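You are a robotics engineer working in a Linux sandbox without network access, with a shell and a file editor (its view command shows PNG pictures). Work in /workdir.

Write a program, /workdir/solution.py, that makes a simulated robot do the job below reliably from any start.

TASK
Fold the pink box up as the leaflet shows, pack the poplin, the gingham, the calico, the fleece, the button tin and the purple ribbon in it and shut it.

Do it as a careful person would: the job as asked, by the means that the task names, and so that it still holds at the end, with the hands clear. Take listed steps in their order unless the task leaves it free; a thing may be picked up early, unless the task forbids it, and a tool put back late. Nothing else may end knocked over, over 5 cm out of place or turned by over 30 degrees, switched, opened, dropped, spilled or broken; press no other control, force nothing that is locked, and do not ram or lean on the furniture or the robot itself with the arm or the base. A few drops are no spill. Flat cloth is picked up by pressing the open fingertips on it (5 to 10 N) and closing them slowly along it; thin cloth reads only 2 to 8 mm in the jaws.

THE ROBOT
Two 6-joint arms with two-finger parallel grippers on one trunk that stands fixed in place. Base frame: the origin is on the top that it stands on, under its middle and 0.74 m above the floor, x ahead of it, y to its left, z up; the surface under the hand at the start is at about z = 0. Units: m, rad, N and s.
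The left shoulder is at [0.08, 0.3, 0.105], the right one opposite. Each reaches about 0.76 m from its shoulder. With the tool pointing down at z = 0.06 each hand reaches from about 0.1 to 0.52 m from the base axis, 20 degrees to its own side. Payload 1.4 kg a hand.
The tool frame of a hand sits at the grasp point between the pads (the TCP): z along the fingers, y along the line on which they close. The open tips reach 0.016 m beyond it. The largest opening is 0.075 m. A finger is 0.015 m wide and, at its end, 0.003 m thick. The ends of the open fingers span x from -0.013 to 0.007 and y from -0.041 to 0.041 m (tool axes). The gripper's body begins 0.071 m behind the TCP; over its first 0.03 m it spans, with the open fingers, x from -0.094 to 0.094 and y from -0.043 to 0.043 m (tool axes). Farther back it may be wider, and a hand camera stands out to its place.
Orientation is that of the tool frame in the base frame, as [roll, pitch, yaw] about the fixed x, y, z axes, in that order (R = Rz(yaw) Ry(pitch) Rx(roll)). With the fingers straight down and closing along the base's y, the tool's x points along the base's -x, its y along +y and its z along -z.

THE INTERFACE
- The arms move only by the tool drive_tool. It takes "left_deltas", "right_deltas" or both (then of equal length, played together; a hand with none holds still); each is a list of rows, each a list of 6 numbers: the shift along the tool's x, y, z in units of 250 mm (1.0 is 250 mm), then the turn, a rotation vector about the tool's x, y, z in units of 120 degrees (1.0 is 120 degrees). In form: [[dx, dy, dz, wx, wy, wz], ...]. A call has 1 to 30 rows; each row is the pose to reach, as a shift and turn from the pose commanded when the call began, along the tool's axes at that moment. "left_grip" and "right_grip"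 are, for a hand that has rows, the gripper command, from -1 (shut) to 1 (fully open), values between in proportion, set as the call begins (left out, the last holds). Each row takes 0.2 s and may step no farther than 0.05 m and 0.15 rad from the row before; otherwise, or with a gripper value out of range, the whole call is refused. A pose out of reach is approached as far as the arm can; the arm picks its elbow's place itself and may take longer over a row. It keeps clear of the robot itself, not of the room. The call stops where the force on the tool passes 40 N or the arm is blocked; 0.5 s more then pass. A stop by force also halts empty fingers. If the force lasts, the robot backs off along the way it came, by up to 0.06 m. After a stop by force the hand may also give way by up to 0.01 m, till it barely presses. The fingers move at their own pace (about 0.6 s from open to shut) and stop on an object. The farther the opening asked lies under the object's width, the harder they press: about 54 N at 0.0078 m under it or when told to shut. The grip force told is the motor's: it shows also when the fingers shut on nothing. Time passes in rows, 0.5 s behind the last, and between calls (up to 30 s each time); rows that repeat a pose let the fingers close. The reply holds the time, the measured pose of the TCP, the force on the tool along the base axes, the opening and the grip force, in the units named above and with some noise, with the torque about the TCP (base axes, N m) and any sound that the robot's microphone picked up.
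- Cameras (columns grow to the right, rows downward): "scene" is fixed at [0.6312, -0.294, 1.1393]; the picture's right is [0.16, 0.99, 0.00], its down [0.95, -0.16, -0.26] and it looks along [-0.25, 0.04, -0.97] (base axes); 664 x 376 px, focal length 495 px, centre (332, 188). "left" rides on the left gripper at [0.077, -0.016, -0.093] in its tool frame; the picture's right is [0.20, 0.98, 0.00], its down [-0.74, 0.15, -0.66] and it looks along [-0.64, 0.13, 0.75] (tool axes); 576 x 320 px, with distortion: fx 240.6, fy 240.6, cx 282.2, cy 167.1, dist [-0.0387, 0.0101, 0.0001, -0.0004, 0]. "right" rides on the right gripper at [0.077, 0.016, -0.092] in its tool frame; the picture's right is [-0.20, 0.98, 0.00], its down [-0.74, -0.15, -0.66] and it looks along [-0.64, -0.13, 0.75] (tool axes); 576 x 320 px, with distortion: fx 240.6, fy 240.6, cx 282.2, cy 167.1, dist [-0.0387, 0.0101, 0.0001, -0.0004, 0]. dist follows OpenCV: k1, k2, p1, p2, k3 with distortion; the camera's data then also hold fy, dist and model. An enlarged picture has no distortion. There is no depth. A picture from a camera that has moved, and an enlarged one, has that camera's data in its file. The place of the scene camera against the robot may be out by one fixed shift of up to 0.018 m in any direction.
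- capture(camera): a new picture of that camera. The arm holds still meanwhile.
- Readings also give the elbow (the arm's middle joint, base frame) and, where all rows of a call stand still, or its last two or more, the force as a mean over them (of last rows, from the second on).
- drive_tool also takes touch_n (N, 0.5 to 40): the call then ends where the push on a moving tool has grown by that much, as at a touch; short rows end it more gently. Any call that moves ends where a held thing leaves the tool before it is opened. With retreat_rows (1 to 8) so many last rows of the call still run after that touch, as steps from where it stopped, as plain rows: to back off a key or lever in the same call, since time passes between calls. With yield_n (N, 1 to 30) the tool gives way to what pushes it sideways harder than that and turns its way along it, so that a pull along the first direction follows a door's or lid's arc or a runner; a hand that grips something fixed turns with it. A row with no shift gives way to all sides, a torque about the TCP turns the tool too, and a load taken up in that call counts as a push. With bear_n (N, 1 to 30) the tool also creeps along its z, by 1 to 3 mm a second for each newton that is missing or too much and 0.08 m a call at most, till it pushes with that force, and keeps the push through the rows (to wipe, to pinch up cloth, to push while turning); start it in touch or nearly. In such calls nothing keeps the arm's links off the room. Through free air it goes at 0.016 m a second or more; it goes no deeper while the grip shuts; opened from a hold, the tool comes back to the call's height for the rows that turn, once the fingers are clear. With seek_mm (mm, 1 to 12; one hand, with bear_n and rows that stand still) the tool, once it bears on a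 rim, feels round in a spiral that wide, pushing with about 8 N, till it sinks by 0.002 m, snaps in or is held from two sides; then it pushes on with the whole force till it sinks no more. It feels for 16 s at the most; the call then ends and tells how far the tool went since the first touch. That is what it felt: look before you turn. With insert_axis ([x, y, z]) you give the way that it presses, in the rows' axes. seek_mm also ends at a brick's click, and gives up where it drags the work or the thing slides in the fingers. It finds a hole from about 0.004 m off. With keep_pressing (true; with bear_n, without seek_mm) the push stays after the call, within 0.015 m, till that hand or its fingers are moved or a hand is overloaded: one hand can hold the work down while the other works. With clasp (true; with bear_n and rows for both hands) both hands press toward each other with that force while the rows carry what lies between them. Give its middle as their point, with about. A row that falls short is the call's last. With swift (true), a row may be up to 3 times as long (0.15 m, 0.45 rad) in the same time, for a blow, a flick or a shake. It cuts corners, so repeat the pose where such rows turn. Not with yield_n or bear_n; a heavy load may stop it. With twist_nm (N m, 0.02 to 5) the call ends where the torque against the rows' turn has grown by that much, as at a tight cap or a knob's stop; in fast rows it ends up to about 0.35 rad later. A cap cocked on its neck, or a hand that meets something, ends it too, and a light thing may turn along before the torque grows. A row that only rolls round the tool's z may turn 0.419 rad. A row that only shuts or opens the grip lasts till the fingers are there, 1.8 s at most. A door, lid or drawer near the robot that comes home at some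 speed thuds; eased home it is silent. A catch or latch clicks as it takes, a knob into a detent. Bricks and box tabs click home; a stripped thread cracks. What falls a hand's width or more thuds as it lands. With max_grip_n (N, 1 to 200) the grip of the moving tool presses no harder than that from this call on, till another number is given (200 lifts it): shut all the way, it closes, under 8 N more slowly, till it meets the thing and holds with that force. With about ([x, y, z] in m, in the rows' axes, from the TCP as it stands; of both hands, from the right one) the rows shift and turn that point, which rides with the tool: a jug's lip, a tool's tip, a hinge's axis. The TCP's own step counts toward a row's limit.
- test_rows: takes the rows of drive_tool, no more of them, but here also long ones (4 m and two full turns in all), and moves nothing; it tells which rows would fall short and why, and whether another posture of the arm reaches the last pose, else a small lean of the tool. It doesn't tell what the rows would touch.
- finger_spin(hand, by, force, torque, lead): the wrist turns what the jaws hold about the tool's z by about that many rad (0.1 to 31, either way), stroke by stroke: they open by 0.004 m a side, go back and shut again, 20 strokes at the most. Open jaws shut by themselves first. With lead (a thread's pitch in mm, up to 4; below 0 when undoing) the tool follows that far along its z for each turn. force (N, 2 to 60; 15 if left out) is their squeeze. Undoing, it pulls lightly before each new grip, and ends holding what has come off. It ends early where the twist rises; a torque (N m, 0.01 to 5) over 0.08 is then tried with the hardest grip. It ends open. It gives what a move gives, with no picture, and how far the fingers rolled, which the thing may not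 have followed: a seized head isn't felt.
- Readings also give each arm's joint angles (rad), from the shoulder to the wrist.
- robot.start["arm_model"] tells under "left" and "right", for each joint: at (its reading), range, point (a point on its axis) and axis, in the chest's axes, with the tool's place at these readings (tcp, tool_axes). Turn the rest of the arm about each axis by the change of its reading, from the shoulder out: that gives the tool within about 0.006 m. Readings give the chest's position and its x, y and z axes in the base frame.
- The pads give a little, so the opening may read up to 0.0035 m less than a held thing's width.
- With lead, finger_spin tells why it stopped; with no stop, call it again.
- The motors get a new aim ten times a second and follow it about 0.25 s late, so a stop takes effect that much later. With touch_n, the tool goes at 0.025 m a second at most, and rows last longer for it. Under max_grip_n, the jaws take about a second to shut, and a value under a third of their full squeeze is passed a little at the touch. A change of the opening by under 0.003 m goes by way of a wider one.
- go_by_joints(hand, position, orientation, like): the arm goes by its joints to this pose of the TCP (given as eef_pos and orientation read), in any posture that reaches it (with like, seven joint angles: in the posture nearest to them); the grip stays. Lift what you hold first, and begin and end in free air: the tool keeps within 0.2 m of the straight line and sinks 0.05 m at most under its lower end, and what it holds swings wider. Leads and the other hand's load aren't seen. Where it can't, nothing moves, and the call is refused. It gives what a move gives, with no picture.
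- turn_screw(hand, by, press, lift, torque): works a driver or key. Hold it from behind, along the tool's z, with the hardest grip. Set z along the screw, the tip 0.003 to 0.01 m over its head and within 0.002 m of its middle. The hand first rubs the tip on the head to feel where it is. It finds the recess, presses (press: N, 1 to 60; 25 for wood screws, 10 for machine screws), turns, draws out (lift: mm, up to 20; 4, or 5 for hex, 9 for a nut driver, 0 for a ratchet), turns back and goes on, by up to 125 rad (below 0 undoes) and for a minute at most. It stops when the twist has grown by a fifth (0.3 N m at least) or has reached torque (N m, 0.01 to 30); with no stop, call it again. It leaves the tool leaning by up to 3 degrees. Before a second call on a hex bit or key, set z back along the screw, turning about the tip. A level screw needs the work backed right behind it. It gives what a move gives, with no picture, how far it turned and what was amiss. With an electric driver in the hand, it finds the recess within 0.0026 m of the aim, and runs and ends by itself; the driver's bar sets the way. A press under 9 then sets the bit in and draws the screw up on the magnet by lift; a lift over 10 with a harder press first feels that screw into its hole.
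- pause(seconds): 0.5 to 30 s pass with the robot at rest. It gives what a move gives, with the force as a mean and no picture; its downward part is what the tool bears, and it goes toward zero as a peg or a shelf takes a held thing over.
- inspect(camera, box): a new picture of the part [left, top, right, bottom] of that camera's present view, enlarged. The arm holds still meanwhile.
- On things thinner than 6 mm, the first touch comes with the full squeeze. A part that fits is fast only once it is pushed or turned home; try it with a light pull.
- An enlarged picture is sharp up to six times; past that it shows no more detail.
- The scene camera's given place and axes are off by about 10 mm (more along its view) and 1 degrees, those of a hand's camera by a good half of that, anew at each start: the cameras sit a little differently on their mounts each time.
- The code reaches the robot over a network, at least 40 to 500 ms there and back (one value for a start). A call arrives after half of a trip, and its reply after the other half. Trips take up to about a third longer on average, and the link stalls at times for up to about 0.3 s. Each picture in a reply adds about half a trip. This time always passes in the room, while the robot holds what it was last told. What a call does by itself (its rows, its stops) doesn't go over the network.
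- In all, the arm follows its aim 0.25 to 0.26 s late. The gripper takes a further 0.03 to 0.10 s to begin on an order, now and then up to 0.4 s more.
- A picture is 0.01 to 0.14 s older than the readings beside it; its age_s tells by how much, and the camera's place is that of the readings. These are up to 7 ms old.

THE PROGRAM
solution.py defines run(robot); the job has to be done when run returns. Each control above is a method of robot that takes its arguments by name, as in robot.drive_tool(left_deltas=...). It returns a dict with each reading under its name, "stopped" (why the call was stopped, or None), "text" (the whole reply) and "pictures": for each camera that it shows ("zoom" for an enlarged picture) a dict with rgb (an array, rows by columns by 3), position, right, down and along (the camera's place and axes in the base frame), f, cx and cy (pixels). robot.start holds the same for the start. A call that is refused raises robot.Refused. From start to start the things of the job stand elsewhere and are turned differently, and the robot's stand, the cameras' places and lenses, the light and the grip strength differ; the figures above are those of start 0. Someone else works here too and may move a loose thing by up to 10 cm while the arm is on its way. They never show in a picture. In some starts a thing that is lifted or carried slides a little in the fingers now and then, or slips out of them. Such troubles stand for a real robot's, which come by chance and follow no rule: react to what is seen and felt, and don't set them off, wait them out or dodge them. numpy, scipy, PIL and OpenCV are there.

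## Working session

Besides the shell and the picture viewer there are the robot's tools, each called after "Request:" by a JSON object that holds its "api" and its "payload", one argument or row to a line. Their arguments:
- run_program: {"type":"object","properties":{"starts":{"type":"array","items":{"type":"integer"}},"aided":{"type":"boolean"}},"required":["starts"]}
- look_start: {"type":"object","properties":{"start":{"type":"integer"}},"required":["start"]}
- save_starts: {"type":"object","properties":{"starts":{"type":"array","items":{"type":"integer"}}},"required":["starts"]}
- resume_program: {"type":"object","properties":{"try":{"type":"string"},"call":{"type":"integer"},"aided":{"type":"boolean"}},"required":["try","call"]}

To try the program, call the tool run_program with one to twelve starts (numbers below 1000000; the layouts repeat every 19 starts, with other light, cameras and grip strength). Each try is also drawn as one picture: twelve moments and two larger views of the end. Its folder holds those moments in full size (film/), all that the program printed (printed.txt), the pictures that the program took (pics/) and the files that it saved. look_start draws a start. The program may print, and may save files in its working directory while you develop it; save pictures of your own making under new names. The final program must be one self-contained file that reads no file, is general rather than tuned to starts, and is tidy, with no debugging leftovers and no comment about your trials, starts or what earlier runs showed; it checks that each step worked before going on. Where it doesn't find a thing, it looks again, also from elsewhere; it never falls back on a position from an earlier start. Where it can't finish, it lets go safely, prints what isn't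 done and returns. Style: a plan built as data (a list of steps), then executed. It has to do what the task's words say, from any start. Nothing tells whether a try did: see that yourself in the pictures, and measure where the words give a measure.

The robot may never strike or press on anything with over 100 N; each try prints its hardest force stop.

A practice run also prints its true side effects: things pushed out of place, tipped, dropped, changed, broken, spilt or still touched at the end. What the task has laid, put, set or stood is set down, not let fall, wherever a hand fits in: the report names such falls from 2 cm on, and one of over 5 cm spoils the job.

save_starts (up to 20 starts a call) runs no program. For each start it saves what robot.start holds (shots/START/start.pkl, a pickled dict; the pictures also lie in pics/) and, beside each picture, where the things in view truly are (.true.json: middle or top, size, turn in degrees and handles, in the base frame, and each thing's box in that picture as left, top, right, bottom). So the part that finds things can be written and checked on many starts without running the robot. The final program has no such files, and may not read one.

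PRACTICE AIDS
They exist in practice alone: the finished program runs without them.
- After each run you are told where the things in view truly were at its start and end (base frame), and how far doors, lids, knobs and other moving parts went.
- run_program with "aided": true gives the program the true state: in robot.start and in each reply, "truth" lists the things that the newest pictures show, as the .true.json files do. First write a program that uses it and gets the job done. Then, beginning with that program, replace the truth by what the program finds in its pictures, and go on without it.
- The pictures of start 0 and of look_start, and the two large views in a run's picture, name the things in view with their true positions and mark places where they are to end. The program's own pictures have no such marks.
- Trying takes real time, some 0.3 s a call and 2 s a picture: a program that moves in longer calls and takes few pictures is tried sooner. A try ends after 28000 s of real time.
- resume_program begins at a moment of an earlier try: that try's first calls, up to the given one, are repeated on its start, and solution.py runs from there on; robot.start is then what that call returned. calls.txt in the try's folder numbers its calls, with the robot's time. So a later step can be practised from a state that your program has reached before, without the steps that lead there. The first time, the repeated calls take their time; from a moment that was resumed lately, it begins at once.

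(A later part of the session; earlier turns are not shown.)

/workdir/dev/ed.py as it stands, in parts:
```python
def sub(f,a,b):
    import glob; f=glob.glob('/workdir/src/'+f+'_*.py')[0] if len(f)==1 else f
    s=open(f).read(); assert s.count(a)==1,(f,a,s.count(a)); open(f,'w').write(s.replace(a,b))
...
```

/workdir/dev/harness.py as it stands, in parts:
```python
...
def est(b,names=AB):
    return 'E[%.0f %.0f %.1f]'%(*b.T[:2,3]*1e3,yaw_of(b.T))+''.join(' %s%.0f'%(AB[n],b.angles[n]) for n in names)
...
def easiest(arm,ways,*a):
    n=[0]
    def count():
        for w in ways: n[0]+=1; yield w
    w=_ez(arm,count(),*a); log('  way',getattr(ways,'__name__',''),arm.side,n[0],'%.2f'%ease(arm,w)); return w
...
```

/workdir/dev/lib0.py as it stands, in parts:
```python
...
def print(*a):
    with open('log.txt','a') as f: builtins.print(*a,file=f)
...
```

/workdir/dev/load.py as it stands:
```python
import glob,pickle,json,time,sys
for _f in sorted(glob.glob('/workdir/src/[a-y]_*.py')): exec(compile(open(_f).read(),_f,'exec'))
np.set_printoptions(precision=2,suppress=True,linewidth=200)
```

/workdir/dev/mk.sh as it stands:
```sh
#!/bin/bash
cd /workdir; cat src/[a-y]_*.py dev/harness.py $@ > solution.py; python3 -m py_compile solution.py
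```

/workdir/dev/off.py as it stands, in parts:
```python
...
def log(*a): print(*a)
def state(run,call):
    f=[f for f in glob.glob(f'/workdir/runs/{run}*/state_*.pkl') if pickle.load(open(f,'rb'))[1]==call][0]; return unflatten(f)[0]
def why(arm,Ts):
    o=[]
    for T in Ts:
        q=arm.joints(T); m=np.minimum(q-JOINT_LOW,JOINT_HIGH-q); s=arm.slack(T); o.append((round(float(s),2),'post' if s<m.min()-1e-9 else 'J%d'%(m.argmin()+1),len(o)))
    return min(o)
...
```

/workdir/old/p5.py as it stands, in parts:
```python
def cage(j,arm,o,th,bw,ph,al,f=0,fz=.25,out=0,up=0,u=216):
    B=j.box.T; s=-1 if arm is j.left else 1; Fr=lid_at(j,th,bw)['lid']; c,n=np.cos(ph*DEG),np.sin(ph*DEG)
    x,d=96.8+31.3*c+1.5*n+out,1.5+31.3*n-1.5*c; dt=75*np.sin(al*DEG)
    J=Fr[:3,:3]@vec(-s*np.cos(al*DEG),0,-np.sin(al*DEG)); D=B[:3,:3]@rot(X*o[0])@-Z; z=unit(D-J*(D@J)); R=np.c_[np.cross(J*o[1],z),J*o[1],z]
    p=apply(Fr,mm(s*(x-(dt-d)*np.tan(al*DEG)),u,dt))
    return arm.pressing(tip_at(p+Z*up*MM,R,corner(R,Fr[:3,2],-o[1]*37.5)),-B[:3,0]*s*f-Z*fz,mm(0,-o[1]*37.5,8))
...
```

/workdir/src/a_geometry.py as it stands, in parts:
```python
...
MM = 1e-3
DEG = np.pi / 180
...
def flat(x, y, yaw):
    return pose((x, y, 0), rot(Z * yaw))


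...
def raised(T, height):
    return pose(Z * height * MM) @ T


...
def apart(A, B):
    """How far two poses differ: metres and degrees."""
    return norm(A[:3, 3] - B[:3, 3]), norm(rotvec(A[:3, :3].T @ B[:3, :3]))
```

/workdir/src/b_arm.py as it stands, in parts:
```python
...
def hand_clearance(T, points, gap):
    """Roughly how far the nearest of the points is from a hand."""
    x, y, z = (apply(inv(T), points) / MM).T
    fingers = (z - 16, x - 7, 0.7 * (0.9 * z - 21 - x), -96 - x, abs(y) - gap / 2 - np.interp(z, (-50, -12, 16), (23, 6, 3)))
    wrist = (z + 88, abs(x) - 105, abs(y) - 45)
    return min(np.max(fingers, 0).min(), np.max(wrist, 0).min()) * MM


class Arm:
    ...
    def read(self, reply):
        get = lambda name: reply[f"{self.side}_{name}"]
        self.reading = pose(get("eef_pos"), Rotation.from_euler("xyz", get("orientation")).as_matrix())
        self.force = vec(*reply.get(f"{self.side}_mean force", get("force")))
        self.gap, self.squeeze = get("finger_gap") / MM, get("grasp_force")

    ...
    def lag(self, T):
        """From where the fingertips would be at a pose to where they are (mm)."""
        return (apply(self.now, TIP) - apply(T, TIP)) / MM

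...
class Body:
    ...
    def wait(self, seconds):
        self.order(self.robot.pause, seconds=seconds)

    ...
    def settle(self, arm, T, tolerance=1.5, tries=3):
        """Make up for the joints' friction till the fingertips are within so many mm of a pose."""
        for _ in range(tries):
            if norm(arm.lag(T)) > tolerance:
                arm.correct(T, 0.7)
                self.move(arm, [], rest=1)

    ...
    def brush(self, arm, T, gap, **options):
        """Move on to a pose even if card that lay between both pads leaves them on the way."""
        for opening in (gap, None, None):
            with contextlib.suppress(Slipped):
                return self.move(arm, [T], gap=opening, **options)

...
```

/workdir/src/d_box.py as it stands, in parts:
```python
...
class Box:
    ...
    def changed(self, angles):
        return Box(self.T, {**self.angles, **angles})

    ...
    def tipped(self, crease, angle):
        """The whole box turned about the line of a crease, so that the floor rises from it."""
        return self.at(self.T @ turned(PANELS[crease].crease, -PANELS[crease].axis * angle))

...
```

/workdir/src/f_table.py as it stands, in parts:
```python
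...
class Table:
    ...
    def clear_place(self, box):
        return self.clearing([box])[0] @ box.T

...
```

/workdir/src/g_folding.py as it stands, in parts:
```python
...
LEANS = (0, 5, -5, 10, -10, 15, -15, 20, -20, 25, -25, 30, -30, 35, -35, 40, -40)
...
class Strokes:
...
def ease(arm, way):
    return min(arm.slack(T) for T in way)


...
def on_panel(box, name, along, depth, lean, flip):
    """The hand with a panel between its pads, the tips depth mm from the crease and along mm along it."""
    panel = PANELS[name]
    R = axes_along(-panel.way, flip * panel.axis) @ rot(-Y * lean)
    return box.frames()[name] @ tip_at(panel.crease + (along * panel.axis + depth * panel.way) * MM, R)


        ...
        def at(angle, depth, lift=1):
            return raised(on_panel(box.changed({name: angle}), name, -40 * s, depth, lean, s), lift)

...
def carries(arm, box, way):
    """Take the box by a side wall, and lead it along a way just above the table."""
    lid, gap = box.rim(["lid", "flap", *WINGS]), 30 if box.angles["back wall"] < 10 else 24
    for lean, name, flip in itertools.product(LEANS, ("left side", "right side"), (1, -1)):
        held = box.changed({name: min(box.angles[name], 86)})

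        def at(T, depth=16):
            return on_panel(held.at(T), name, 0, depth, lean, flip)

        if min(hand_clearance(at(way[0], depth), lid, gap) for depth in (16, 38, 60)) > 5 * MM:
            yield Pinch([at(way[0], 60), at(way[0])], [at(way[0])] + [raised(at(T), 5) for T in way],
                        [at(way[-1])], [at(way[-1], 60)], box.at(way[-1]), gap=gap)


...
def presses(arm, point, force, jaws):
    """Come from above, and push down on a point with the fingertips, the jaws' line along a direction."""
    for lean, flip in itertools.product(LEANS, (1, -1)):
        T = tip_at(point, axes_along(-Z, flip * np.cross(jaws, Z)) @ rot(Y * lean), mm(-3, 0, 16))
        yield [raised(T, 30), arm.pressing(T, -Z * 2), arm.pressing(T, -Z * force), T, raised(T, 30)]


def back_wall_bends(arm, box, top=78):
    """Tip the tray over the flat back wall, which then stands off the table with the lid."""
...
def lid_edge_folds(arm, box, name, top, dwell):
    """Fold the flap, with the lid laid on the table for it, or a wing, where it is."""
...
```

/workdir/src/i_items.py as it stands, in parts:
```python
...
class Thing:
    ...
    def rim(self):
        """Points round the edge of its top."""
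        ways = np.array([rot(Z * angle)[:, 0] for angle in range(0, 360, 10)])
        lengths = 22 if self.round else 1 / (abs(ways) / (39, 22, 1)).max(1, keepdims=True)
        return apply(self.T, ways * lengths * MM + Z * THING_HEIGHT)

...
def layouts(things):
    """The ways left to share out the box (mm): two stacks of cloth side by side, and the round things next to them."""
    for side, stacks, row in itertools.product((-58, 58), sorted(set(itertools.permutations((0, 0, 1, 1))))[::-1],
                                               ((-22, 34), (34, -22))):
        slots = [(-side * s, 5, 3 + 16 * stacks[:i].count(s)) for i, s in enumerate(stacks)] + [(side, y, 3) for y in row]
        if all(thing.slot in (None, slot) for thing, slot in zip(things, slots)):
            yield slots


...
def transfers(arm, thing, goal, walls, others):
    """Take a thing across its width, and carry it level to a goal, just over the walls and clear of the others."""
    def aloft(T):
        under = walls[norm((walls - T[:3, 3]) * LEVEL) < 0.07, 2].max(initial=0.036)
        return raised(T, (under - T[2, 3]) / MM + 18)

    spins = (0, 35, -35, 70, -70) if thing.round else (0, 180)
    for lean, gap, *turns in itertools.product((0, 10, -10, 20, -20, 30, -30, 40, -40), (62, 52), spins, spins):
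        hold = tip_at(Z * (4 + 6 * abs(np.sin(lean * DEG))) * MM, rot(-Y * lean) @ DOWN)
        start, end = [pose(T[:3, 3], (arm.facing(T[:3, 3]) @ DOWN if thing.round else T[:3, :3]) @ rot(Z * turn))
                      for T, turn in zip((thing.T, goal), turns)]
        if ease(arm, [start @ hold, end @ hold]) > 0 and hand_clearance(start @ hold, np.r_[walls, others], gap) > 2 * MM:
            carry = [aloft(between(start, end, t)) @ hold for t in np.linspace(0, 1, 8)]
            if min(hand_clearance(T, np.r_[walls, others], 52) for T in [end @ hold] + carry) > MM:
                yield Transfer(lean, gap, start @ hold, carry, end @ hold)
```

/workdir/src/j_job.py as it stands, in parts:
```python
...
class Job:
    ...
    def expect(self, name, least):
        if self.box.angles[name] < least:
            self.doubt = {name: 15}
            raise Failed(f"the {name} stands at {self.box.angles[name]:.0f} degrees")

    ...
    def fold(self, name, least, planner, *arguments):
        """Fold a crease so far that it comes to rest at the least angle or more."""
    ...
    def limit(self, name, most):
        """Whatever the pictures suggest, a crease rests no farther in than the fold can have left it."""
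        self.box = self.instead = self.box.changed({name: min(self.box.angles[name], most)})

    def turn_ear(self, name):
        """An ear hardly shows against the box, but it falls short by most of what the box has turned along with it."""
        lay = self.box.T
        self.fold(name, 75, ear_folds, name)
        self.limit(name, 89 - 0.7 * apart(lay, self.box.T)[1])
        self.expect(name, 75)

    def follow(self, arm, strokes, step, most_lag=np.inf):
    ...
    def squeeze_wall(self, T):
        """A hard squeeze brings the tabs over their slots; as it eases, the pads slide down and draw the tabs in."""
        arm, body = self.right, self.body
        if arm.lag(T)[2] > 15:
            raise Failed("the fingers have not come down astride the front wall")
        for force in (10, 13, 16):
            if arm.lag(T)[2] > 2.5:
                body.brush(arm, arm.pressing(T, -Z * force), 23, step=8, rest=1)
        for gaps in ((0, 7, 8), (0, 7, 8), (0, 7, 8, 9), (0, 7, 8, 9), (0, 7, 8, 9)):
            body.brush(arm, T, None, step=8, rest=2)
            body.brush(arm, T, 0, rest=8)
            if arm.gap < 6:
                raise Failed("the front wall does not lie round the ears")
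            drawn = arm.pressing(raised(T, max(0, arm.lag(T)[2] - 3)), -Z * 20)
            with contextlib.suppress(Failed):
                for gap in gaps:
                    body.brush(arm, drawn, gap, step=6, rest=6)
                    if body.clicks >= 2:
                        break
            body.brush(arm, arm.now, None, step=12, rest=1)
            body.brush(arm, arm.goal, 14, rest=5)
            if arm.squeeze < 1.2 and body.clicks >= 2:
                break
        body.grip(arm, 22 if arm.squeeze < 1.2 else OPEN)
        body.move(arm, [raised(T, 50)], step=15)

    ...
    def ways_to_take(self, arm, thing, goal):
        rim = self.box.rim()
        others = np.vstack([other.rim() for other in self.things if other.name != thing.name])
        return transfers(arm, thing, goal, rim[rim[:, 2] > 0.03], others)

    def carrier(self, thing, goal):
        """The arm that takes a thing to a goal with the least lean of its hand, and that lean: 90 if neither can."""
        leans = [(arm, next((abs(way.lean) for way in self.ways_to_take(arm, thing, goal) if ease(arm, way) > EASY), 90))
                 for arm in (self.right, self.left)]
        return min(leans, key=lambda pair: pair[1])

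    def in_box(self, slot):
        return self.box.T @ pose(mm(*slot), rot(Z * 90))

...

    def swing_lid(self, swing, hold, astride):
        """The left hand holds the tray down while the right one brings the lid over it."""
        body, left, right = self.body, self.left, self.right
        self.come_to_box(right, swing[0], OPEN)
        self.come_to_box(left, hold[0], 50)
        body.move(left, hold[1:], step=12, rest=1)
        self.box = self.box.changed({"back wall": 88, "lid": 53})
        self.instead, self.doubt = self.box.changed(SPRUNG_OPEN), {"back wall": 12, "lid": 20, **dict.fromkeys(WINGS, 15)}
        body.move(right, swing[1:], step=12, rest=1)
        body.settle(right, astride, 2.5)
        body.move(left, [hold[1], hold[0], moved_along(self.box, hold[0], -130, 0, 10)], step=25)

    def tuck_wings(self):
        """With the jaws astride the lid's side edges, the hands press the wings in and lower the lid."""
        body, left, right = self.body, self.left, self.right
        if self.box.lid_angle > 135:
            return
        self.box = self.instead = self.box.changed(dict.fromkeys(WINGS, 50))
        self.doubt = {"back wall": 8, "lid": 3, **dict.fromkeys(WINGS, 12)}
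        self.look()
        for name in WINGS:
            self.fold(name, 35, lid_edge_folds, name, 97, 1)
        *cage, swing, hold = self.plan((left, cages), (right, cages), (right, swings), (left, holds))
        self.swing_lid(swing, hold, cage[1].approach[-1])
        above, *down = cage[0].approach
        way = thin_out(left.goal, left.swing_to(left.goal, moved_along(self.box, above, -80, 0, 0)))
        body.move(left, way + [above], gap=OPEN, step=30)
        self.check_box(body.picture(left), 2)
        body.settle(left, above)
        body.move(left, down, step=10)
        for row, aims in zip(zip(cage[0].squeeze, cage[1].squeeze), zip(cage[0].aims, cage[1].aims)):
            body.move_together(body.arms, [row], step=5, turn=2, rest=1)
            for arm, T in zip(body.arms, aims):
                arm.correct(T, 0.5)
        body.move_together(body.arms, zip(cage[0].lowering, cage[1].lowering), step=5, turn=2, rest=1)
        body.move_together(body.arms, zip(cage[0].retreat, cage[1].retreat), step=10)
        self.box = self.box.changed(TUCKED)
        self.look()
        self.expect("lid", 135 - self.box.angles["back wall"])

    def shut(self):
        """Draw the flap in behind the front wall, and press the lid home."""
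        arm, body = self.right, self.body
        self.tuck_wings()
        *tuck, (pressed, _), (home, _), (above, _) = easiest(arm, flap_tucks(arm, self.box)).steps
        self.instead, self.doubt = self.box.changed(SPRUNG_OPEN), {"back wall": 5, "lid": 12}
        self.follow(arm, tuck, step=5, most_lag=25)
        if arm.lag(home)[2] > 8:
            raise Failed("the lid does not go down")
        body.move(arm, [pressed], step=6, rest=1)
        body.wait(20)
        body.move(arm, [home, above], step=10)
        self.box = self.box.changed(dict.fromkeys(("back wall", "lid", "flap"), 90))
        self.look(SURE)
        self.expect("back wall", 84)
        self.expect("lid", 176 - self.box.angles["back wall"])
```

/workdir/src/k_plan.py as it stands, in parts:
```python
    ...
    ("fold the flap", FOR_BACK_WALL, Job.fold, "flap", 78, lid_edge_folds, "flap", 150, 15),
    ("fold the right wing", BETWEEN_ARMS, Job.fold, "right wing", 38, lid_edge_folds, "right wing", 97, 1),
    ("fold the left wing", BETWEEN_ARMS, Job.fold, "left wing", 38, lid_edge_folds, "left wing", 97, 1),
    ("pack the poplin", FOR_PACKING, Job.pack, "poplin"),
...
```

```bash
cd /workdir && cat dev/off.py | head -40; for s in 47 121 126 131 128; do awk '/^== 15 /{p=1} p{print} /^== 16 /{p=0}' runs/102_start$s/log.txt | grep 'way\|pinch l' | sed 's/ \(LS\|RS\|LFE\|RFE\|FW\|WT\|IW\|FL\|LBE\|RBE\)-\?[0-9]*//g' | head -5; echo; done
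```

```text
exec(open('/workdir/dev/load.py').read())
import os
_h=open('/workdir/dev/harness.py').read(); exec(_h[:_h.index('_fitted=Box.fitted')]); exec(_h[_h.index('def why'):_h.index('def run(')])
def log(*a): print(*a)
def state(run,call):
    f=[f for f in glob.glob(f'/workdir/runs/{run}*/state_*.pkl') if pickle.load(open(f,'rb'))[1]==call][0]; return unflatten(f)[0]
def why(arm,Ts):
    o=[]
    for T in Ts:
        q=arm.joints(T); m=np.minimum(q-JOINT_LOW,JOINT_HIGH-q); s=arm.slack(T); o.append((round(float(s),2),'post' if s<m.min()-1e-9 else 'J%d'%(m.argmin()+1),len(o)))
    return min(o)
exec(open('/workdir/dev/clash.py').read())
  way lid_edge_folds left 28 0.32
  way lid_edge_folds left 28 0.32
   . 568 pinch l tip (-111 157 72) lag (-2 1 2) F (-0 -0 1) gap 42.0/0.1 T[312 -260 -87.0 0] BW34
   . 569 pinch l tip (-109 158 76) lag (-1 1 7) F (-1 -0 1) gap 1.9/58.8 T[315 -270 -86.0 1] BW35 LW30
   . 570 pinch l tip (-77 150 96) lag (17 -0 18) F (-1 -1 2) gap 3.1/58.6 T[341 -315 -73.0 4] BW35 LW76

  way lid_edge_folds left 8 0.34
  way lid_edge_folds left 8 0.34
   . 575 pinch l tip (-110 157 67) lag (-1 -1 0) F (0 -0 -0) gap 42.2/0.0 T[313 -172 -88.0 0] BW34 RW50
   . 576 pinch l tip (-108 158 68) lag (0 -1 1) F (-0 -1 0) gap 2.2/55.2 T[314 -180 -87.0 4] BW35 LID2 LW29 RW50
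   . 577 pinch l tip (-90 152 81) lag (5 -0 4) F (-1 -2 -0) gap 1.9/54.9 T[316 -180 -86.0 3] BW34 LW92 RW50

  way lid_edge_folds left 20 0.16
  way lid_edge_folds left 20 0.16
   . 515 pinch l tip (-110 157 69) lag (-1 -0 1) F (-0 -0 0) gap 42.0/0.1 T[307 -240 -87.0 0] BW34
   . 516 pinch l tip (-108 158 73) lag (0 0 5) F (-1 -1 0) gap 2.0/51.9 T[307 -248 -87.0 2] BW34 LW31
   . 517 pinch l tip (-91 153 83) lag (4 2 5) F (1 0 1) gap 1.8/52.2 T[310 -250 -85.0 1] BW34 LW93 RW51

  way lid_edge_folds left 12 0.21
  way lid_edge_folds left 12 0.21
   . 504 pinch l tip (-109 159 67) lag (-0 -0 1) F (-1 -1 -2) gap 42.0/0.1 T[302 -209 -86.0 0] BW34
   . 505 pinch l tip (-108 159 68) lag (0 0 2) F (-0 -0 1) gap 2.0/55.9 T[302 -216 -86.0 4] BW34 LW31
   . 506 pinch l tip (-90 154 79) lag (5 1 3) F (3 2 1) gap 2.0/55.9 T[305 -219 -84.0 3] BW34 LW94 RW52

  way lid_edge_folds left 8 0.29
  way lid_edge_folds left 8 0.29
   . 524 pinch l tip (-110 158 66) lag (-2 -1 -0) F (-0 -1 0) gap 41.9/0.2 T[313 -168 -86.0 0] BW34 RW50
   . 525 pinch l tip (-108 159 71) lag (0 0 4) F (-0 -1 1) gap 2.0/50.0 T[314 -176 -86.0 3] BW35 LW29 RW50
   . 526 pinch l tip (-90 152 79) lag (4 -0 4) F (-1 -0 0) gap 2.0/50.9 T[315 -177 -84.0 4] BW34 LW92 RW50
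```

```bash
cd /workdir && cat > dev/t24.py <<'E'
exec(open('/workdir/dev/off.py').read())
for run,call in (('102_start47',561),('102_start126',508)):
    import re
    call=int(re.findall(r'== 15 .*call (\d+)',open('runs/%s/log.txt'%run).read())[0])
    job=state(run,call); box=job.box
    print(run,est(box,['back wall']))
    for dy in (0,-6,-12,6,12):
      b=box.at(job.table.clear_place(box.at(box.T@flat(0,0,dy))))
      for arm in (job.left,job.right):
        out=[]
        for (lean,flip),p in zip(itertools.product(LEANS,(1,-1)),lid_edge_folds(arm,b,'left wing',97,1)):
            e=ease(arm,p)
            if e>0.03: out.append('%d/%d e%.2f c%.0f'%(lean,flip,e,1e3*min(hand_clearance(T,b.rim(['flap','left side','left back ear']),2) for T in p.work)))
        print(' ',dy,est(b,[]),arm.side,out[:5])
E
python3 dev/t24.py
```

```text
102_start47 E[309 -254 -86.8] BW35
  0 E[309 -254 -86.8] left ['30/-1 e0.07 c-9', '35/-1 e0.32 c-19', '40/-1 e0.19 c-29']
  0 E[309 -254 -86.8] right []
  -6 E[309 -259 -92.8] left ['30/-1 e0.14 c-9', '35/-1 e0.38 c-19', '40/-1 e0.25 c-29']
  -6 E[309 -259 -92.8] right []
  -12 E[309 -264 -98.8] left ['30/-1 e0.12 c-9', '35/-1 e0.40 c-19', '40/-1 e0.32 c-29']
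  -12 E[309 -264 -98.8] right []
  6 E[309 -254 -80.8] left ['35/-1 e0.07 c-19', '40/-1 e0.15 c-29']
  6 E[309 -254 -80.8] right ['25/-1 e0.12 c1', '30/-1 e0.06 c-9', '40/-1 e0.06 c-29']
  12 E[309 -254 -74.8] left []
  12 E[309 -254 -74.8] right ['15/-1 e0.04 c18', '20/-1 e0.18 c10', '25/-1 e0.12 c1', '30/-1 e0.07 c-9', '35/-1 e0.06 c-19']
102_start126 E[306 -252 -86.0] BW34
  0 E[306 -257 -86.0] left ['25/-1 e0.06 c2', '30/-1 e0.33 c-7', '35/-1 e0.35 c-18', '40/-1 e0.22 c-27']
  0 E[306 -257 -86.0] right []
  -6 E[306 -257 -92.0] left ['25/-1 e0.16 c2', '30/-1 e0.41 c-7', '35/-1 e0.40 c-18', '40/-1 e0.27 c-27']
  -6 E[306 -257 -92.0] right []
  -12 E[306 -257 -98.0] left ['25/-1 e0.20 c2', '30/-1 e0.45 c-7', '35/-1 e0.46 c-18', '40/-1 e0.32 c-27']
  -12 E[306 -257 -98.0] right []
  6 E[306 -252 -80.0] left ['30/-1 e0.24 c-7', '35/-1 e0.30 c-18', '40/-1 e0.17 c-27']
  6 E[306 -252 -80.0] right []
  12 E[306 -252 -74.0] left ['35/-1 e0.12 c-18', '40/-1 e0.14 c-27']
  12 E[306 -252 -74.0] right ['25/-1 e0.11 c2', '30/-1 e0.05 c-7']
```

```bash
cd /workdir && cat > dev/t25.py <<'E'
exec(open('/workdir/dev/off.py').read())
import re
for run in sorted(glob.glob('runs/102_start*')):
  txt=open(run+'/log.txt').read(); run=run[5:]
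  for st in (20,21):
    c=re.findall(r'== %d .*call (\d+)'%st,txt); c2=re.findall(r'== %d .*call (\d+)'%(st+1),txt)
    if not c2: continue
    job=state(run,int(c[0])); after=state(run,int(c2[0])); th=job.things[st-16]; slot=after.things[st-16].slot
    goal=job.in_box(slot); arm,lean=job.carrier(th,goal)
    if lean==90: continue
    p=easiest(arm,job.ways_to_take(arm,th,goal)); rim=job.box.rim(); R=job.box.T[:3,:3].T@p.place[:3,:3]
    ears=job.box.rim(['left back ear','right back ear'])
    print(run,th.name,slot,arm.side,p.lean,'jaws yaw %.0f'%(np.arctan2(R[1,1],R[0,1])/DEG),'clear>30 %.1f all %.1f ears %.1f'%tuple(1e3*hand_clearance(p.place,r,52) for r in (rim[rim[:,2]>.03],rim[rim[:,2]>.015],ears[ears[:,2]>.015])))
E
python3 dev/t25.py; grep -h -A1 '^== 22' runs/10[12]*/log.txt | grep fit | sed 's/ \(LS\|RS\|LFE\|RFE\|FW\|WT\|IW\|FL\|LBE\|RBE\)-\?[0-9]*//g' | cut -c20-
```

```text
102_start111 button tin (58, 34, 3) right 40 jaws yaw -99 clear>30 1.5 all 1.5 ears 1.5
102_start111 purple ribbon (58, -22, 3) right 30 jaws yaw -167 clear>30 1.7 all 1.7 ears 61.8
102_start116 button tin (58, -22, 3) right 0 jaws yaw -99 clear>30 7.7 all 7.7 ears 58.3
102_start116 purple ribbon (58, 34, 3) right 10 jaws yaw -171 clear>30 3.6 all 3.6 ears 3.6
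102_start120 button tin (58, -22, 3) right 0 jaws yaw -98 clear>30 7.6 all 7.6 ears 58.6
102_start120 purple ribbon (58, 34, 3) right 20 jaws yaw -170 clear>30 4.6 all 4.6 ears 9.5
102_start121 button tin (58, -22, 3) right 0 jaws yaw -98 clear>30 8.5 all 8.5 ears 58.7
102_start121 purple ribbon (58, 34, 3) right 10 jaws yaw -171 clear>30 3.5 all 3.5 ears 3.5
102_start122 button tin (-58, -22, 3) left 10 jaws yaw 116 clear>30 7.0 all 7.0 ears 51.8
102_start122 purple ribbon (-58, 34, 3) left 20 jaws yaw 122 clear>30 2.1 all 2.1 ears 2.1
102_start124 button tin (58, 34, 3) right 10 jaws yaw -177 clear>30 5.9 all 5.9 ears 5.9
102_start124 purple ribbon (58, -22, 3) right 0 jaws yaw -176 clear>30 8.3 all 8.3 ears 36.5
102_start126 button tin (58, -22, 3) right 0 jaws yaw 171 clear>30 3.7 all 3.7 ears 40.4
102_start126 purple ribbon (58, 34, 3) right 0 jaws yaw 173 clear>30 1.3 all 1.3 ears 1.3
102_start128 button tin (58, 34, 3) right 40 jaws yaw -101 clear>30 2.1 all 2.1 ears 2.6
102_start128 purple ribbon (58, -22, 3) right 20 jaws yaw -169 clear>30 4.0 all 4.0 ears 55.2
102_start129 button tin (58, -22, 3) right 0 jaws yaw -98 clear>30 8.0 all 8.0 ears 59.3
102_start129 purple ribbon (58, 34, 3) right 10 jaws yaw -171 clear>30 3.5 all 3.5 ears 3.5
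102_start131 button tin (-58, -22, 3) right 10 jaws yaw -153 clear>30 3.5 all 3.5 ears 49.1
102_start131 purple ribbon (-58, 34, 3) right 0 jaws yaw -87 clear>30 2.1 all 2.1 ears 2.1
102_start47 button tin (-58, -22, 3) right 0 jaws yaw -93 clear>30 3.6 all 3.6 ears 54.8
102_start47 purple ribbon (-58, 34, 3) right 0 jaws yaw -166 clear>30 1.2 all 1.2 ears 2.5
2 E[313 -252 -86.2] BW34 LID-0 RW56 LW53 | T[315 -246 -87.0 0] BW33 RW51
0 E[308 -221 -85.9] BW34 LID-0 RW55 LW55 | T[301 -211 -87.0 0] BW34 RW50
2 E[308 -209 -86.5] BW32 LID0 RW55 LW53 | T[309 -207 -87.0 0] BW33 RW50
3 E[306 -189 -89.7] BW33 LID-1 RW55 LW51 | T[305 -182 -90.0 0] BW33 RW51
1 E[304 -173 -87.3] BW33 LID0 RW55 LW54 | T[313 -177 -87.0 0] BW33 RW51
2 E[311 -177 -86.8] BW34 LID-1 RW56 LW51 | T[322 -184 -87.0 0] BW34 RW51
2 E[306 -177 -88.0] BW35 LID-0 RW56 LW58 | T[313 -169 -88.0 0] BW34 RW51
1 E[309 -263 -84.9] BW32 LID3 RW54 LW44 | T[317 -266 -85.0 0] BW34 LW40
0 E[309 -206 -86.1] BW32 LID-0 RW56 LW52 | T[314 -202 -86.0 0] BW33 RW51
1 E[307 -183 -85.9] BW34 LID-1 RW56 LW53 | T[305 -182 -86.0 0] BW34 RW51
0 E[301 -176 -87.0] BW29 LID4 RW54 LW48 | T[311 -183 -86.0 0] BW28 RW49
1 E[310 -173 -85.0] BW33 LID0 RW55 LW57 | T[308 -177 -85.0 0] BW34 RW51
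1 E[310 -172 -85.5] BW33 LID0 RW54 LW56 | T[305 -179 -85.0 0] BW34 RW50
1 E[311 -179 -86.7] BW35 LID-1 RW56 LW56 | T[317 -179 -87.0 0] BW34 RW50
1 E[315 -171 -86.9] BW34 LID-0 RW56 LW57 | T[316 -166 -87.0 0] BW33 RW51
1 E[309 -206 -85.5] BW33 LID-1 RW55 LW55 | T[308 -198 -86.0 0] BW33 RW51
0 E[307 -258 -85.9] BW33 LID1 RW52 LW54 | T[308 -247 -86.0 0] BW33 LW50
5 E[312 -176 -85.3] BW33 LID1 RW55 LW47 | T[317 -175 -85.0 0] BW34 RW50
2 E[312 -173 -85.5] BW33 LID1 RW54 LW55 | T[310 -183 -85.0 0] BW34 RW50
4 E[309 -217 -85.5] BW33 LID-1 RW56 LW51 | T[305 -216 -85.0 0] BW33 RW52
1 E[313 -261 -84.6] BW34 LID2 RW54 LW44 | T[316 -267 -84.0 0] BW35 LW40
```

```bash
cd /workdir && cat > dev/t26.py <<'E'
import glob,re,sys
for d in sorted(sum([glob.glob('runs/%s_start*'%r) for r in sys.argv[1:]],[])):
    try: L=open(d+'/log.txt').read().split('\n')
    except: continue
    i0=[i for i,l in enumerate(L) if l.startswith('== 9 ')]
    if not i0: continue
    rows=[]
    for l in L[i0[0]:]:
        if l.startswith('== 10') or 'grip r' in l: break
        if 'click' in l: rows.append('CLICK')
        m=re.findall(r'brush r tip \(\S+ (\S+) (\S+)\).*F \(\S+ \S+ (\S+)\) gap (\S+)/(\S+) ',l)
        if m:
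            g=lambda k:(re.findall(' '+k+r'(-?\d+)',l.split('T[')[-1]) or ['0'])[0]
            rows.append((m[0],g('WT'),g('IW')))
    k=next((i for i,r in enumerate(rows) if r!='CLICK' and float(r[0][4])>35),len(rows))
    print(d[5:].ljust(13),' '.join(r if r=='CLICK' else '[z%s F%s g%.0f/%.0f %s/%s]'%(r[0][1],r[0][2],float(r[0][3]),float(r[0][4]),r[1],r[2]) for r in rows[k-3:k+1]),len(rows)-k,'CLICK' in rows)
E
python3 dev/t26.py 097 098 099 100 101 102
```

```text
101_start107  [z11 F7 g22/12 97/60] [z11 F2 g22/10 97/59] [z12 F2 g22/4 97/59] [z12 F2 g8/50 71/109] 7 True
101_start108  [z2 F2 g13/0 78/100] [z3 F1 g14/0 79/100] [z7 F-1 g14/0 79/100] [z7 F0 g8/60 79/101] 6 True
101_start109  [z11 F5 g24/4 98/54] [z11 F1 g24/4 98/55] [z11 F0 g24/4 98/55] [z15 F4 g14/43 76/93] 15 True
101_start111   0 False
101_start115  [z14 F5 g24/3 98/53] [z7 F8 g24/4 98/58] [z9 F-1 g24/4 98/58] [z9 F1 g8/54 73/108] 6 True
101_start41   [z18 F6 g23/4 98/48] [z10 F7 g24/5 98/55] [z11 F-0 g24/5 98/55] [z13 F1 g9/46 71/109] 6 True
101_start42   [z10 F5 g20/34 92/66] [z10 F1 g26/2 96/55] [z12 F1 g23/2 88/66] [z12 F1 g9/45 72/108] 6 True
101_start43   [z13 F2 g23/4 98/54] [z10 F10 g23/5 98/56] [z11 F0 g23/4 98/56] [z11 F1 g8/44 72/108] 6 True
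101_start45   [z15 F3 g24/3 98/51] [z9 F10 g24/4 98/55] [z10 F-0 g24/5 98/56] [z11 F1 g8/50 74/106] 6 True
101_start47   [z12 F0 g23/4 97/58] [z11 F2 g23/3 98/58] [z11 F1 g23/3 98/58] [z11 F2 g9/37 73/107] 14 True
101_start49   [z11 F0 g23/4 98/59] [z11 F1 g23/4 98/59] [z11 F1 g23/5 98/59] [z11 F1 g9/47 71/109] 6 True
101_start57   [z10 F4 g22/8 98/59] [z10 F3 g22/9 96/60] [z10 F2 g22/9 96/61] [z11 F2 g8/54 72/109] 6 True
102_start111  [z21 F7 g23/2 98/44] [z9 F8 g23/4 98/56] [z10 F0 g23/5 98/56] [z11 F1 g8/59 73/108] 6 True
102_start116  [z12 F4 g24/5 98/53] [z12 F3 g24/5 98/54] [z12 F3 g24/4 98/54] [z12 F3 g8/49 71/109] 6 True
102_start120  [z14 F-0 g23/4 97/55] [z12 F3 g23/3 98/55] [z12 F2 g23/3 98/55] [z12 F2 g8/50 70/110] 6 True
102_start121  [z12 F6 g23/3 98/57] [z12 F3 g23/3 98/57] [z12 F4 g23/3 98/57] [z13 F3 g8/54 71/109] 6 True
102_start122  [z9 F5 g27/2 97/54] [z11 F1 g23/2 85/71] [z11 F2 g23/2 86/70] [z13 F1 g8/60 72/108] 6 True
102_start124  [z15 F2 g23/5 98/54] [z8 F8 g24/7 98/56] [z10 F-0 g24/6 98/57] [z12 F1 g8/48 71/109] 6 True
102_start126  [z10 F1 g23/4 97/58] [z10 F1 g23/4 97/58] [z10 F0 g23/4 97/58] [z12 F1 g8/52 73/108] 6 True
102_start128  [z16 F4 g23/2 98/51] [z7 F8 g23/4 99/57] [z8 F1 g23/4 98/57] [z9 F2 g9/47 72/109] 7 True
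102_start129  [z5 F4 g26/2 94/60] [z7 F0 g23/3 78/80] [z7 F-1 g23/4 78/80] [z9 F-0 g8/51 72/108] 7 True
102_start131  [z14 F3 g23/4 98/54] [z8 F8 g23/4 98/58] [z9 F0 g23/4 98/58] [z11 F1 g8/53 72/108] 6 True
102_start132  [z16 F6 g21/6 98/56] [z15 F3 g21/5 98/56] [z3 F5 g23/21 96/60] [z6 F-1 g28/52 0/132] 38 False
102_start47    0 False
```

```bash
cd /workdir && cat dev/ed.py && python3 - <<'E'
exec(open('dev/ed.py').read())
sub('g','''    for lean, flip in itertools.product(LEANS, (1, -1)):
        def at(angle, t=0, depth=19):
            return on_panel(box.changed({name: angle}).tipped("back wall", lowered * min(t, 1)), name, 0, depth, lean, flip)
''','''    for lean, flip in itertools.product(LEANS, (1, -1)):
        along = 1.6 * flip * (lean - np.clip(lean, -20, 20))    # keeps a hand that leans far off the next panel

        def at(angle, t=0, depth=19):
            return on_panel(box.changed({name: angle}).tipped("back wall", lowered * min(t, 1)), name, along, depth, lean, flip)
''')
sub('k','"right wing", 38,','"right wing", 46,')
sub('k','"left wing", 38,','"left wing", 46,')
sub('j','self.fold(name, 35, lid_edge_folds','self.fold(name, 43, lid_edge_folds')
sub('j','''        lay = self.box.T
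        self.fold(name, 75, ear_folds, name)
        self.limit(name, 89 - 0.7 * apart(lay, self.box.T)[1])
        self.expect(name, 75)
''','''        before = self.box
        self.fold(name, 82, ear_folds, name)
        self.limit(name, max(89 - 0.7 * apart(before.T, self.box.T)[1], before.angles[name] + 3))
        self.expect(name, 82)
''')
sub('j','def swing_lid(self, swing, hold, astride):','def swing_lid(self, swing, hold):')
sub('j','''        """The left hand holds the tray down while the right one brings the lid over it."""''','''        """The left hand holds the tray down while the right one brings the lid over it, and till the creases ease."""''')
sub('j','''        body.settle(right, astride, 2.5)
''','''        body.wait(20)
''')
sub('j','self.swing_lid(swing, hold, cage[1].approach[-1])','self.swing_lid(swing, hold)')
sub('j','for force in (10, 13, 16):','for force in (7, 10, 13, 16):')
sub('j','''            body.brush(arm, T, None, step=8, rest=2)
            body.brush(arm, T, 0, rest=8)
''','''            level = raised(T, min(0, arm.lag(T)[2]) if arm.gap > 18 else 0)     # a rising pad would lift a slanting wall
            body.brush(arm, level, None, step=8, rest=2)
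            body.brush(arm, level, 0, rest=8)
''')
sub('i','((-22, 34), (34, -22))','((-25, 31), (31, -25))')
sub('i','''    for lean, gap, *turns in itertools.product((0, 10, -10, 20, -20, 30, -30, 40, -40), (62, 52), spins, spins):''','''    for lean, margin, gap, *turns in itertools.product((0, 10, -10, 20, -20, 30, -30, 40, -40), (4, 1), (62, 52), spins, spins):''')
sub('i','for T in [end @ hold] + carry) > MM:','for T in [end @ hold] + carry) > margin * MM:')
E
python3 dev/t24.py | grep left | head -3; sed -i 's/slot=after.things\[st-16\].slot/slot=after.things[st-16].slot; slot=(slot[0],slot[1]-3,slot[2])/' dev/t25.py; time python3 dev/t25.py
```

```text
def sub(f,a,b):
    import glob; f=glob.glob('/workdir/src/'+f+'_*.py')[0] if len(f)==1 else f
    s=open(f).read(); assert s.count(a)==1,(f,a,s.count(a)); open(f,'w').write(s.replace(a,b))
def cut(f,a,b,new):
    import glob; f=glob.glob('/workdir/src/'+f+'_*.py')[0] if len(f)==1 else f
    s=open(f).read(); assert s.count(a)==1,(f,a); i=s.index(a); j=s.index(b,i) if b else len(s); open(f,'w').write(s[:i]+new+s[j:])
  0 E[309 -254 -86.8] left ['30/-1 e0.18 c-16', '35/-1 e0.24 c-28', '40/-1 e0.09 c-40']
  -6 E[309 -259 -92.8] left ['30/-1 e0.27 c-16', '35/-1 e0.30 c-28', '40/-1 e0.14 c-40']
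  -12 E[309 -264 -98.8] left ['30/-1 e0.28 c-16', '35/-1 e0.36 c-28', '40/-1 e0.21 c-40']
102_start111 button tin (58, 31, 3) right 40 jaws yaw -99 clear>30 2.6 all 2.6 ears 4.3
102_start111 purple ribbon (58, -25, 3) right 30 jaws yaw -166 clear>30 1.8 all 1.8 ears 64.3
102_start116 button tin (58, -25, 3) right 0 jaws yaw -99 clear>30 5.6 all 5.6 ears 61.3
102_start116 purple ribbon (58, 31, 3) right 10 jaws yaw -171 clear>30 5.9 all 5.9 ears 5.9
102_start120 button tin (58, -25, 3) right 0 jaws yaw -98 clear>30 5.3 all 5.3 ears 61.6
102_start120 purple ribbon (58, 31, 3) right 20 jaws yaw -170 clear>30 3.9 all 3.9 ears 11.9
102_start121 button tin (58, -25, 3) right 0 jaws yaw -98 clear>30 6.3 all 6.3 ears 61.7
102_start121 purple ribbon (58, 31, 3) right 10 jaws yaw -170 clear>30 5.6 all 5.6 ears 5.6
102_start122 button tin (-58, -25, 3) left 10 jaws yaw 115 clear>30 4.5 all 4.5 ears 54.7
102_start122 purple ribbon (-58, 31, 3) left 20 jaws yaw 121 clear>30 4.8 all 4.8 ears 4.8
102_start124 button tin (58, 31, 3) right 10 jaws yaw -177 clear>30 7.3 all 7.3 ears 8.3
102_start124 purple ribbon (58, -25, 3) right 0 jaws yaw -176 clear>30 8.2 all 8.2 ears 38.6
102_start126 button tin (58, -25, 3) right 0 jaws yaw 171 clear>30 3.1 all 3.1 ears 42.5
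102_start126 purple ribbon (58, 31, 3) right 0 jaws yaw 173 clear>30 3.4 all 3.4 ears 3.4
102_start128 button tin (58, 31, 3) right 40 jaws yaw -101 clear>30 1.7 all 1.7 ears 5.6
102_start128 purple ribbon (58, -25, 3) right 20 jaws yaw -168 clear>30 4.3 all 4.3 ears 57.7
102_start129 button tin (58, -25, 3) right 0 jaws yaw -98 clear>30 5.8 all 5.8 ears 62.3
102_start129 purple ribbon (58, 31, 3) right 10 jaws yaw -171 clear>30 5.8 all 5.8 ears 5.8
102_start131 button tin (-58, -25, 3) right 10 jaws yaw -82 clear>30 4.8 all 4.8 ears 46.5
102_start131 purple ribbon (-58, 31, 3) right 10 jaws yaw -157 clear>30 2.9 all 2.9 ears 12.6
102_start47 button tin (-58, -25, 3) right 0 jaws yaw -92 clear>30 3.6 all 3.6 ears 57.9
102_start47 purple ribbon (-58, 31, 3) right 0 jaws yaw -166 clear>30 1.5 all 1.5 ears 4.6
real	0m21.028s
user	0m21.012s
sys	0m0.139s
```

```bash
cd /workdir && cat > dev/t24.py <<'E'
exec(open('/workdir/dev/off.py').read())
import re
for run in ('102_start47',):
    call=int(re.findall(r'== 15 .*call (\d+)',open('runs/%s/log.txt'%run).read())[0])
    job=state(run,call); box=job.box; arm=job.left
    for dy in (0,-8):
      b=box.at(job.table.clear_place(box.at(box.T@flat(0,0,dy))))
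      for along in (-24,0,16,24,32):
        out=[]
        for lean in (20,25,30,35,40):
            at=lambda a,d=19:on_panel(b.changed({'left wing':a}),'left wing',along,d,lean,-1)
            W=[at(a) for a in np.linspace(33,97,5)]
            out.append('%d: %s %s'%(lean,why(arm,W+[at(33,55)]),[round(1e3*min(hand_clearance(T,b.rim([n]),2) for T in W)) for n in('flap','left side','left back ear')]))
        print(dy,along,' | '.join(out))
E
python3 dev/t24.py
```

```text
0 -24 20: (-0.21, 'J3', 4) [64, 0, 49] | 25: (-0.21, 'J3', 4) [67, -9, 46] | 30: (0.22, 'J3', 4) [71, -19, 42] | 35: (0.24, 'J4', 5) [74, -28, 38] | 40: (0.11, 'J4', 5) [76, -36, 33]
0 0 20: (-0.21, 'J3', 4) [43, 10, 59] | 25: (-0.21, 'J3', 4) [46, 1, 53] | 30: (0.07, 'J3', 4) [49, -9, 46] | 35: (0.32, 'J4', 5) [52, -19, 40] | 40: (0.19, 'J4', 5) [54, -29, 35]
0 16 20: (-0.21, 'J3', 4) [30, 16, 54] | 25: (-0.21, 'J3', 4) [32, 8, 46] | 30: (-0.21, 'J3', 4) [35, -1, 38] | 35: (0.27, 'J3', 4) [37, -11, 31] | 40: (0.24, 'J4', 5) [39, -21, 25]
0 24 20: (-0.21, 'J3', 4) [23, 20, 51] | 25: (-0.21, 'J3', 4) [26, 10, 42] | 30: (-0.21, 'J3', 4) [28, 1, 34] | 35: (0.23, 'J3', 4) [29, -8, 27] | 40: (0.27, 'J4', 5) [31, -17, 20]
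0 32 20: (-0.21, 'J3', 4) [17, 22, 48] | 25: (-0.21, 'J3', 4) [19, 15, 39] | 30: (-0.21, 'J3', 4) [20, 5, 30] | 35: (0.18, 'J3', 4) [22, -4, 22] | 40: (0.3, 'J4', 5) [24, -14, 15]
-8 -24 20: (-0.21, 'J3', 4) [64, 0, 49] | 25: (-0.14, 'J3', 4) [67, -9, 46] | 30: (0.29, 'J3', 4) [71, -19, 42] | 35: (0.32, 'J4', 5) [74, -28, 38] | 40: (0.2, 'J4', 5) [76, -36, 33]
-8 0 20: (-0.21, 'J3', 4) [43, 10, 59] | 25: (-0.21, 'J3', 4) [46, 1, 53] | 30: (0.06, 'J3', 4) [49, -9, 46] | 35: (0.36, 'J3', 4) [52, -19, 40] | 40: (0.28, 'J4', 5) [54, -29, 35]
-8 16 20: (-0.21, 'J3', 4) [30, 16, 54] | 25: (-0.21, 'J3', 4) [32, 8, 46] | 30: (-0.21, 'J3', 4) [35, -1, 38] | 35: (0.25, 'J3', 4) [37, -11, 31] | 40: (0.33, 'J4', 5) [39, -21, 25]
-8 24 20: (-0.21, 'J3', 4) [23, 20, 51] | 25: (-0.21, 'J3', 4) [26, 10, 42] | 30: (-0.21, 'J3', 4) [28, 1, 34] | 35: (0.18, 'J3', 4) [29, -8, 27] | 40: (0.36, 'J4', 5) [31, -17, 20]
-8 32 20: (-0.21, 'J3', 4) [17, 22, 48] | 25: (-0.21, 'J3', 4) [19, 15, 39] | 30: (-0.21, 'J3', 4) [20, 5, 30] | 35: (0.08, 'J3', 4) [22, -4, 22] | 40: (0.38, 'J3', 4) [24, -14, 15]
```

```bash
cd /workdir && grep -n 'along = 1.6' src/g_folding.py && python3 - <<'E'
exec(open('dev/ed.py').read())
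sub('g','''along = 1.6 * flip * (lean - np.clip(lean, -20, 20))    # keeps a hand that leans far off the next panel''','''along = flip * np.interp(lean, (-35, -20, 20, 35), (38, 0, 0, -38))     # keeps a leaning hand off the walls''')
E
cat > dev/t24.py <<'E'
exec(open('/workdir/dev/off.py').read())
import re
for run in sorted(glob.glob('runs/102_start*')):
    txt=open(run+'/log.txt').read(); out=[]
    for st,name,top in ((13,'flap',150),(14,'right wing',97),(15,'left wing',97)):
        c=re.findall(r'== %d .*call (\d+)'%(15 if st==14 else st),txt)
        if not c: continue
        job=state(run[5:],int(c[0])); b=job.box.changed({name:0}); arm=job.left if name=='left wing' else job.right
        W=list(lid_edge_folds(arm,b,name,top,1))
        try: p=easiest(arm,W)
        except Failed: out.append(name+' none'); continue
        i=[k for k,w in enumerate(W) if w is p][0]
        out.append('%s %d/%d e%.2f c%.0f'%(name,LEANS[i//2],(1,-1)[i%2],ease(arm,p),1e3*min(hand_clearance(T,b.rim([n for n in('flap','left side','right side') if n!=name]),2) for T in p.work)))
    print(run,' | '.join(out))
E
python3 dev/t24.py
```

```text
236:        along = 1.6 * flip * (lean - np.clip(lean, -20, 20))    # keeps a hand that leans far off the next panel
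runs/102_start111 flap 25/1 e0.23 c10 | right wing 5/1 e0.17 c33 | left wing 10/-1 e0.17 c31
runs/102_start116 flap 20/1 e0.12 c10 | right wing 0/1 e0.14 c29 | left wing 5/-1 e0.08 c33
runs/102_start120 flap 20/1 e0.10 c10 | right wing 0/1 e0.15 c29 | left wing 5/-1 e0.19 c33
runs/102_start121 flap 20/1 e0.18 c10 | right wing 0/1 e0.15 c29 | left wing 10/-1 e0.34 c30
runs/102_start122 flap 20/1 e0.14 c10 | right wing 0/1 e0.24 c29 | left wing 5/-1 e0.30 c33
runs/102_start124 flap 20/1 e0.13 c10 | right wing 5/1 e0.18 c33 | left wing 15/-1 e0.32 c20
runs/102_start126 flap 20/1 e0.18 c10 | right wing 15/1 e0.20 c19 | left wing 30/-1 e0.25 c3
runs/102_start128 flap 20/1 e0.14 c10 | right wing 0/1 e0.18 c31 | left wing 10/-1 e0.29 c30
runs/102_start129 flap 20/1 e0.10 c10 | right wing 0/1 e0.13 c29 | left wing 5/-1 e0.21 c33
runs/102_start131 flap 20/1 e0.13 c10 | right wing 10/1 e0.21 c30 | left wing 15/-1 e0.21 c21
runs/102_start132 
runs/102_start47 flap 20/1 e0.13 c10 | right wing 20/1 e0.16 c10 | left wing 35/-1 e0.13 c-2
```

```bash
cd /workdir && cp -r src old/src10 && cat dev/x.py && dev/mk.sh dev/x.py
```

```text
(no output)
```

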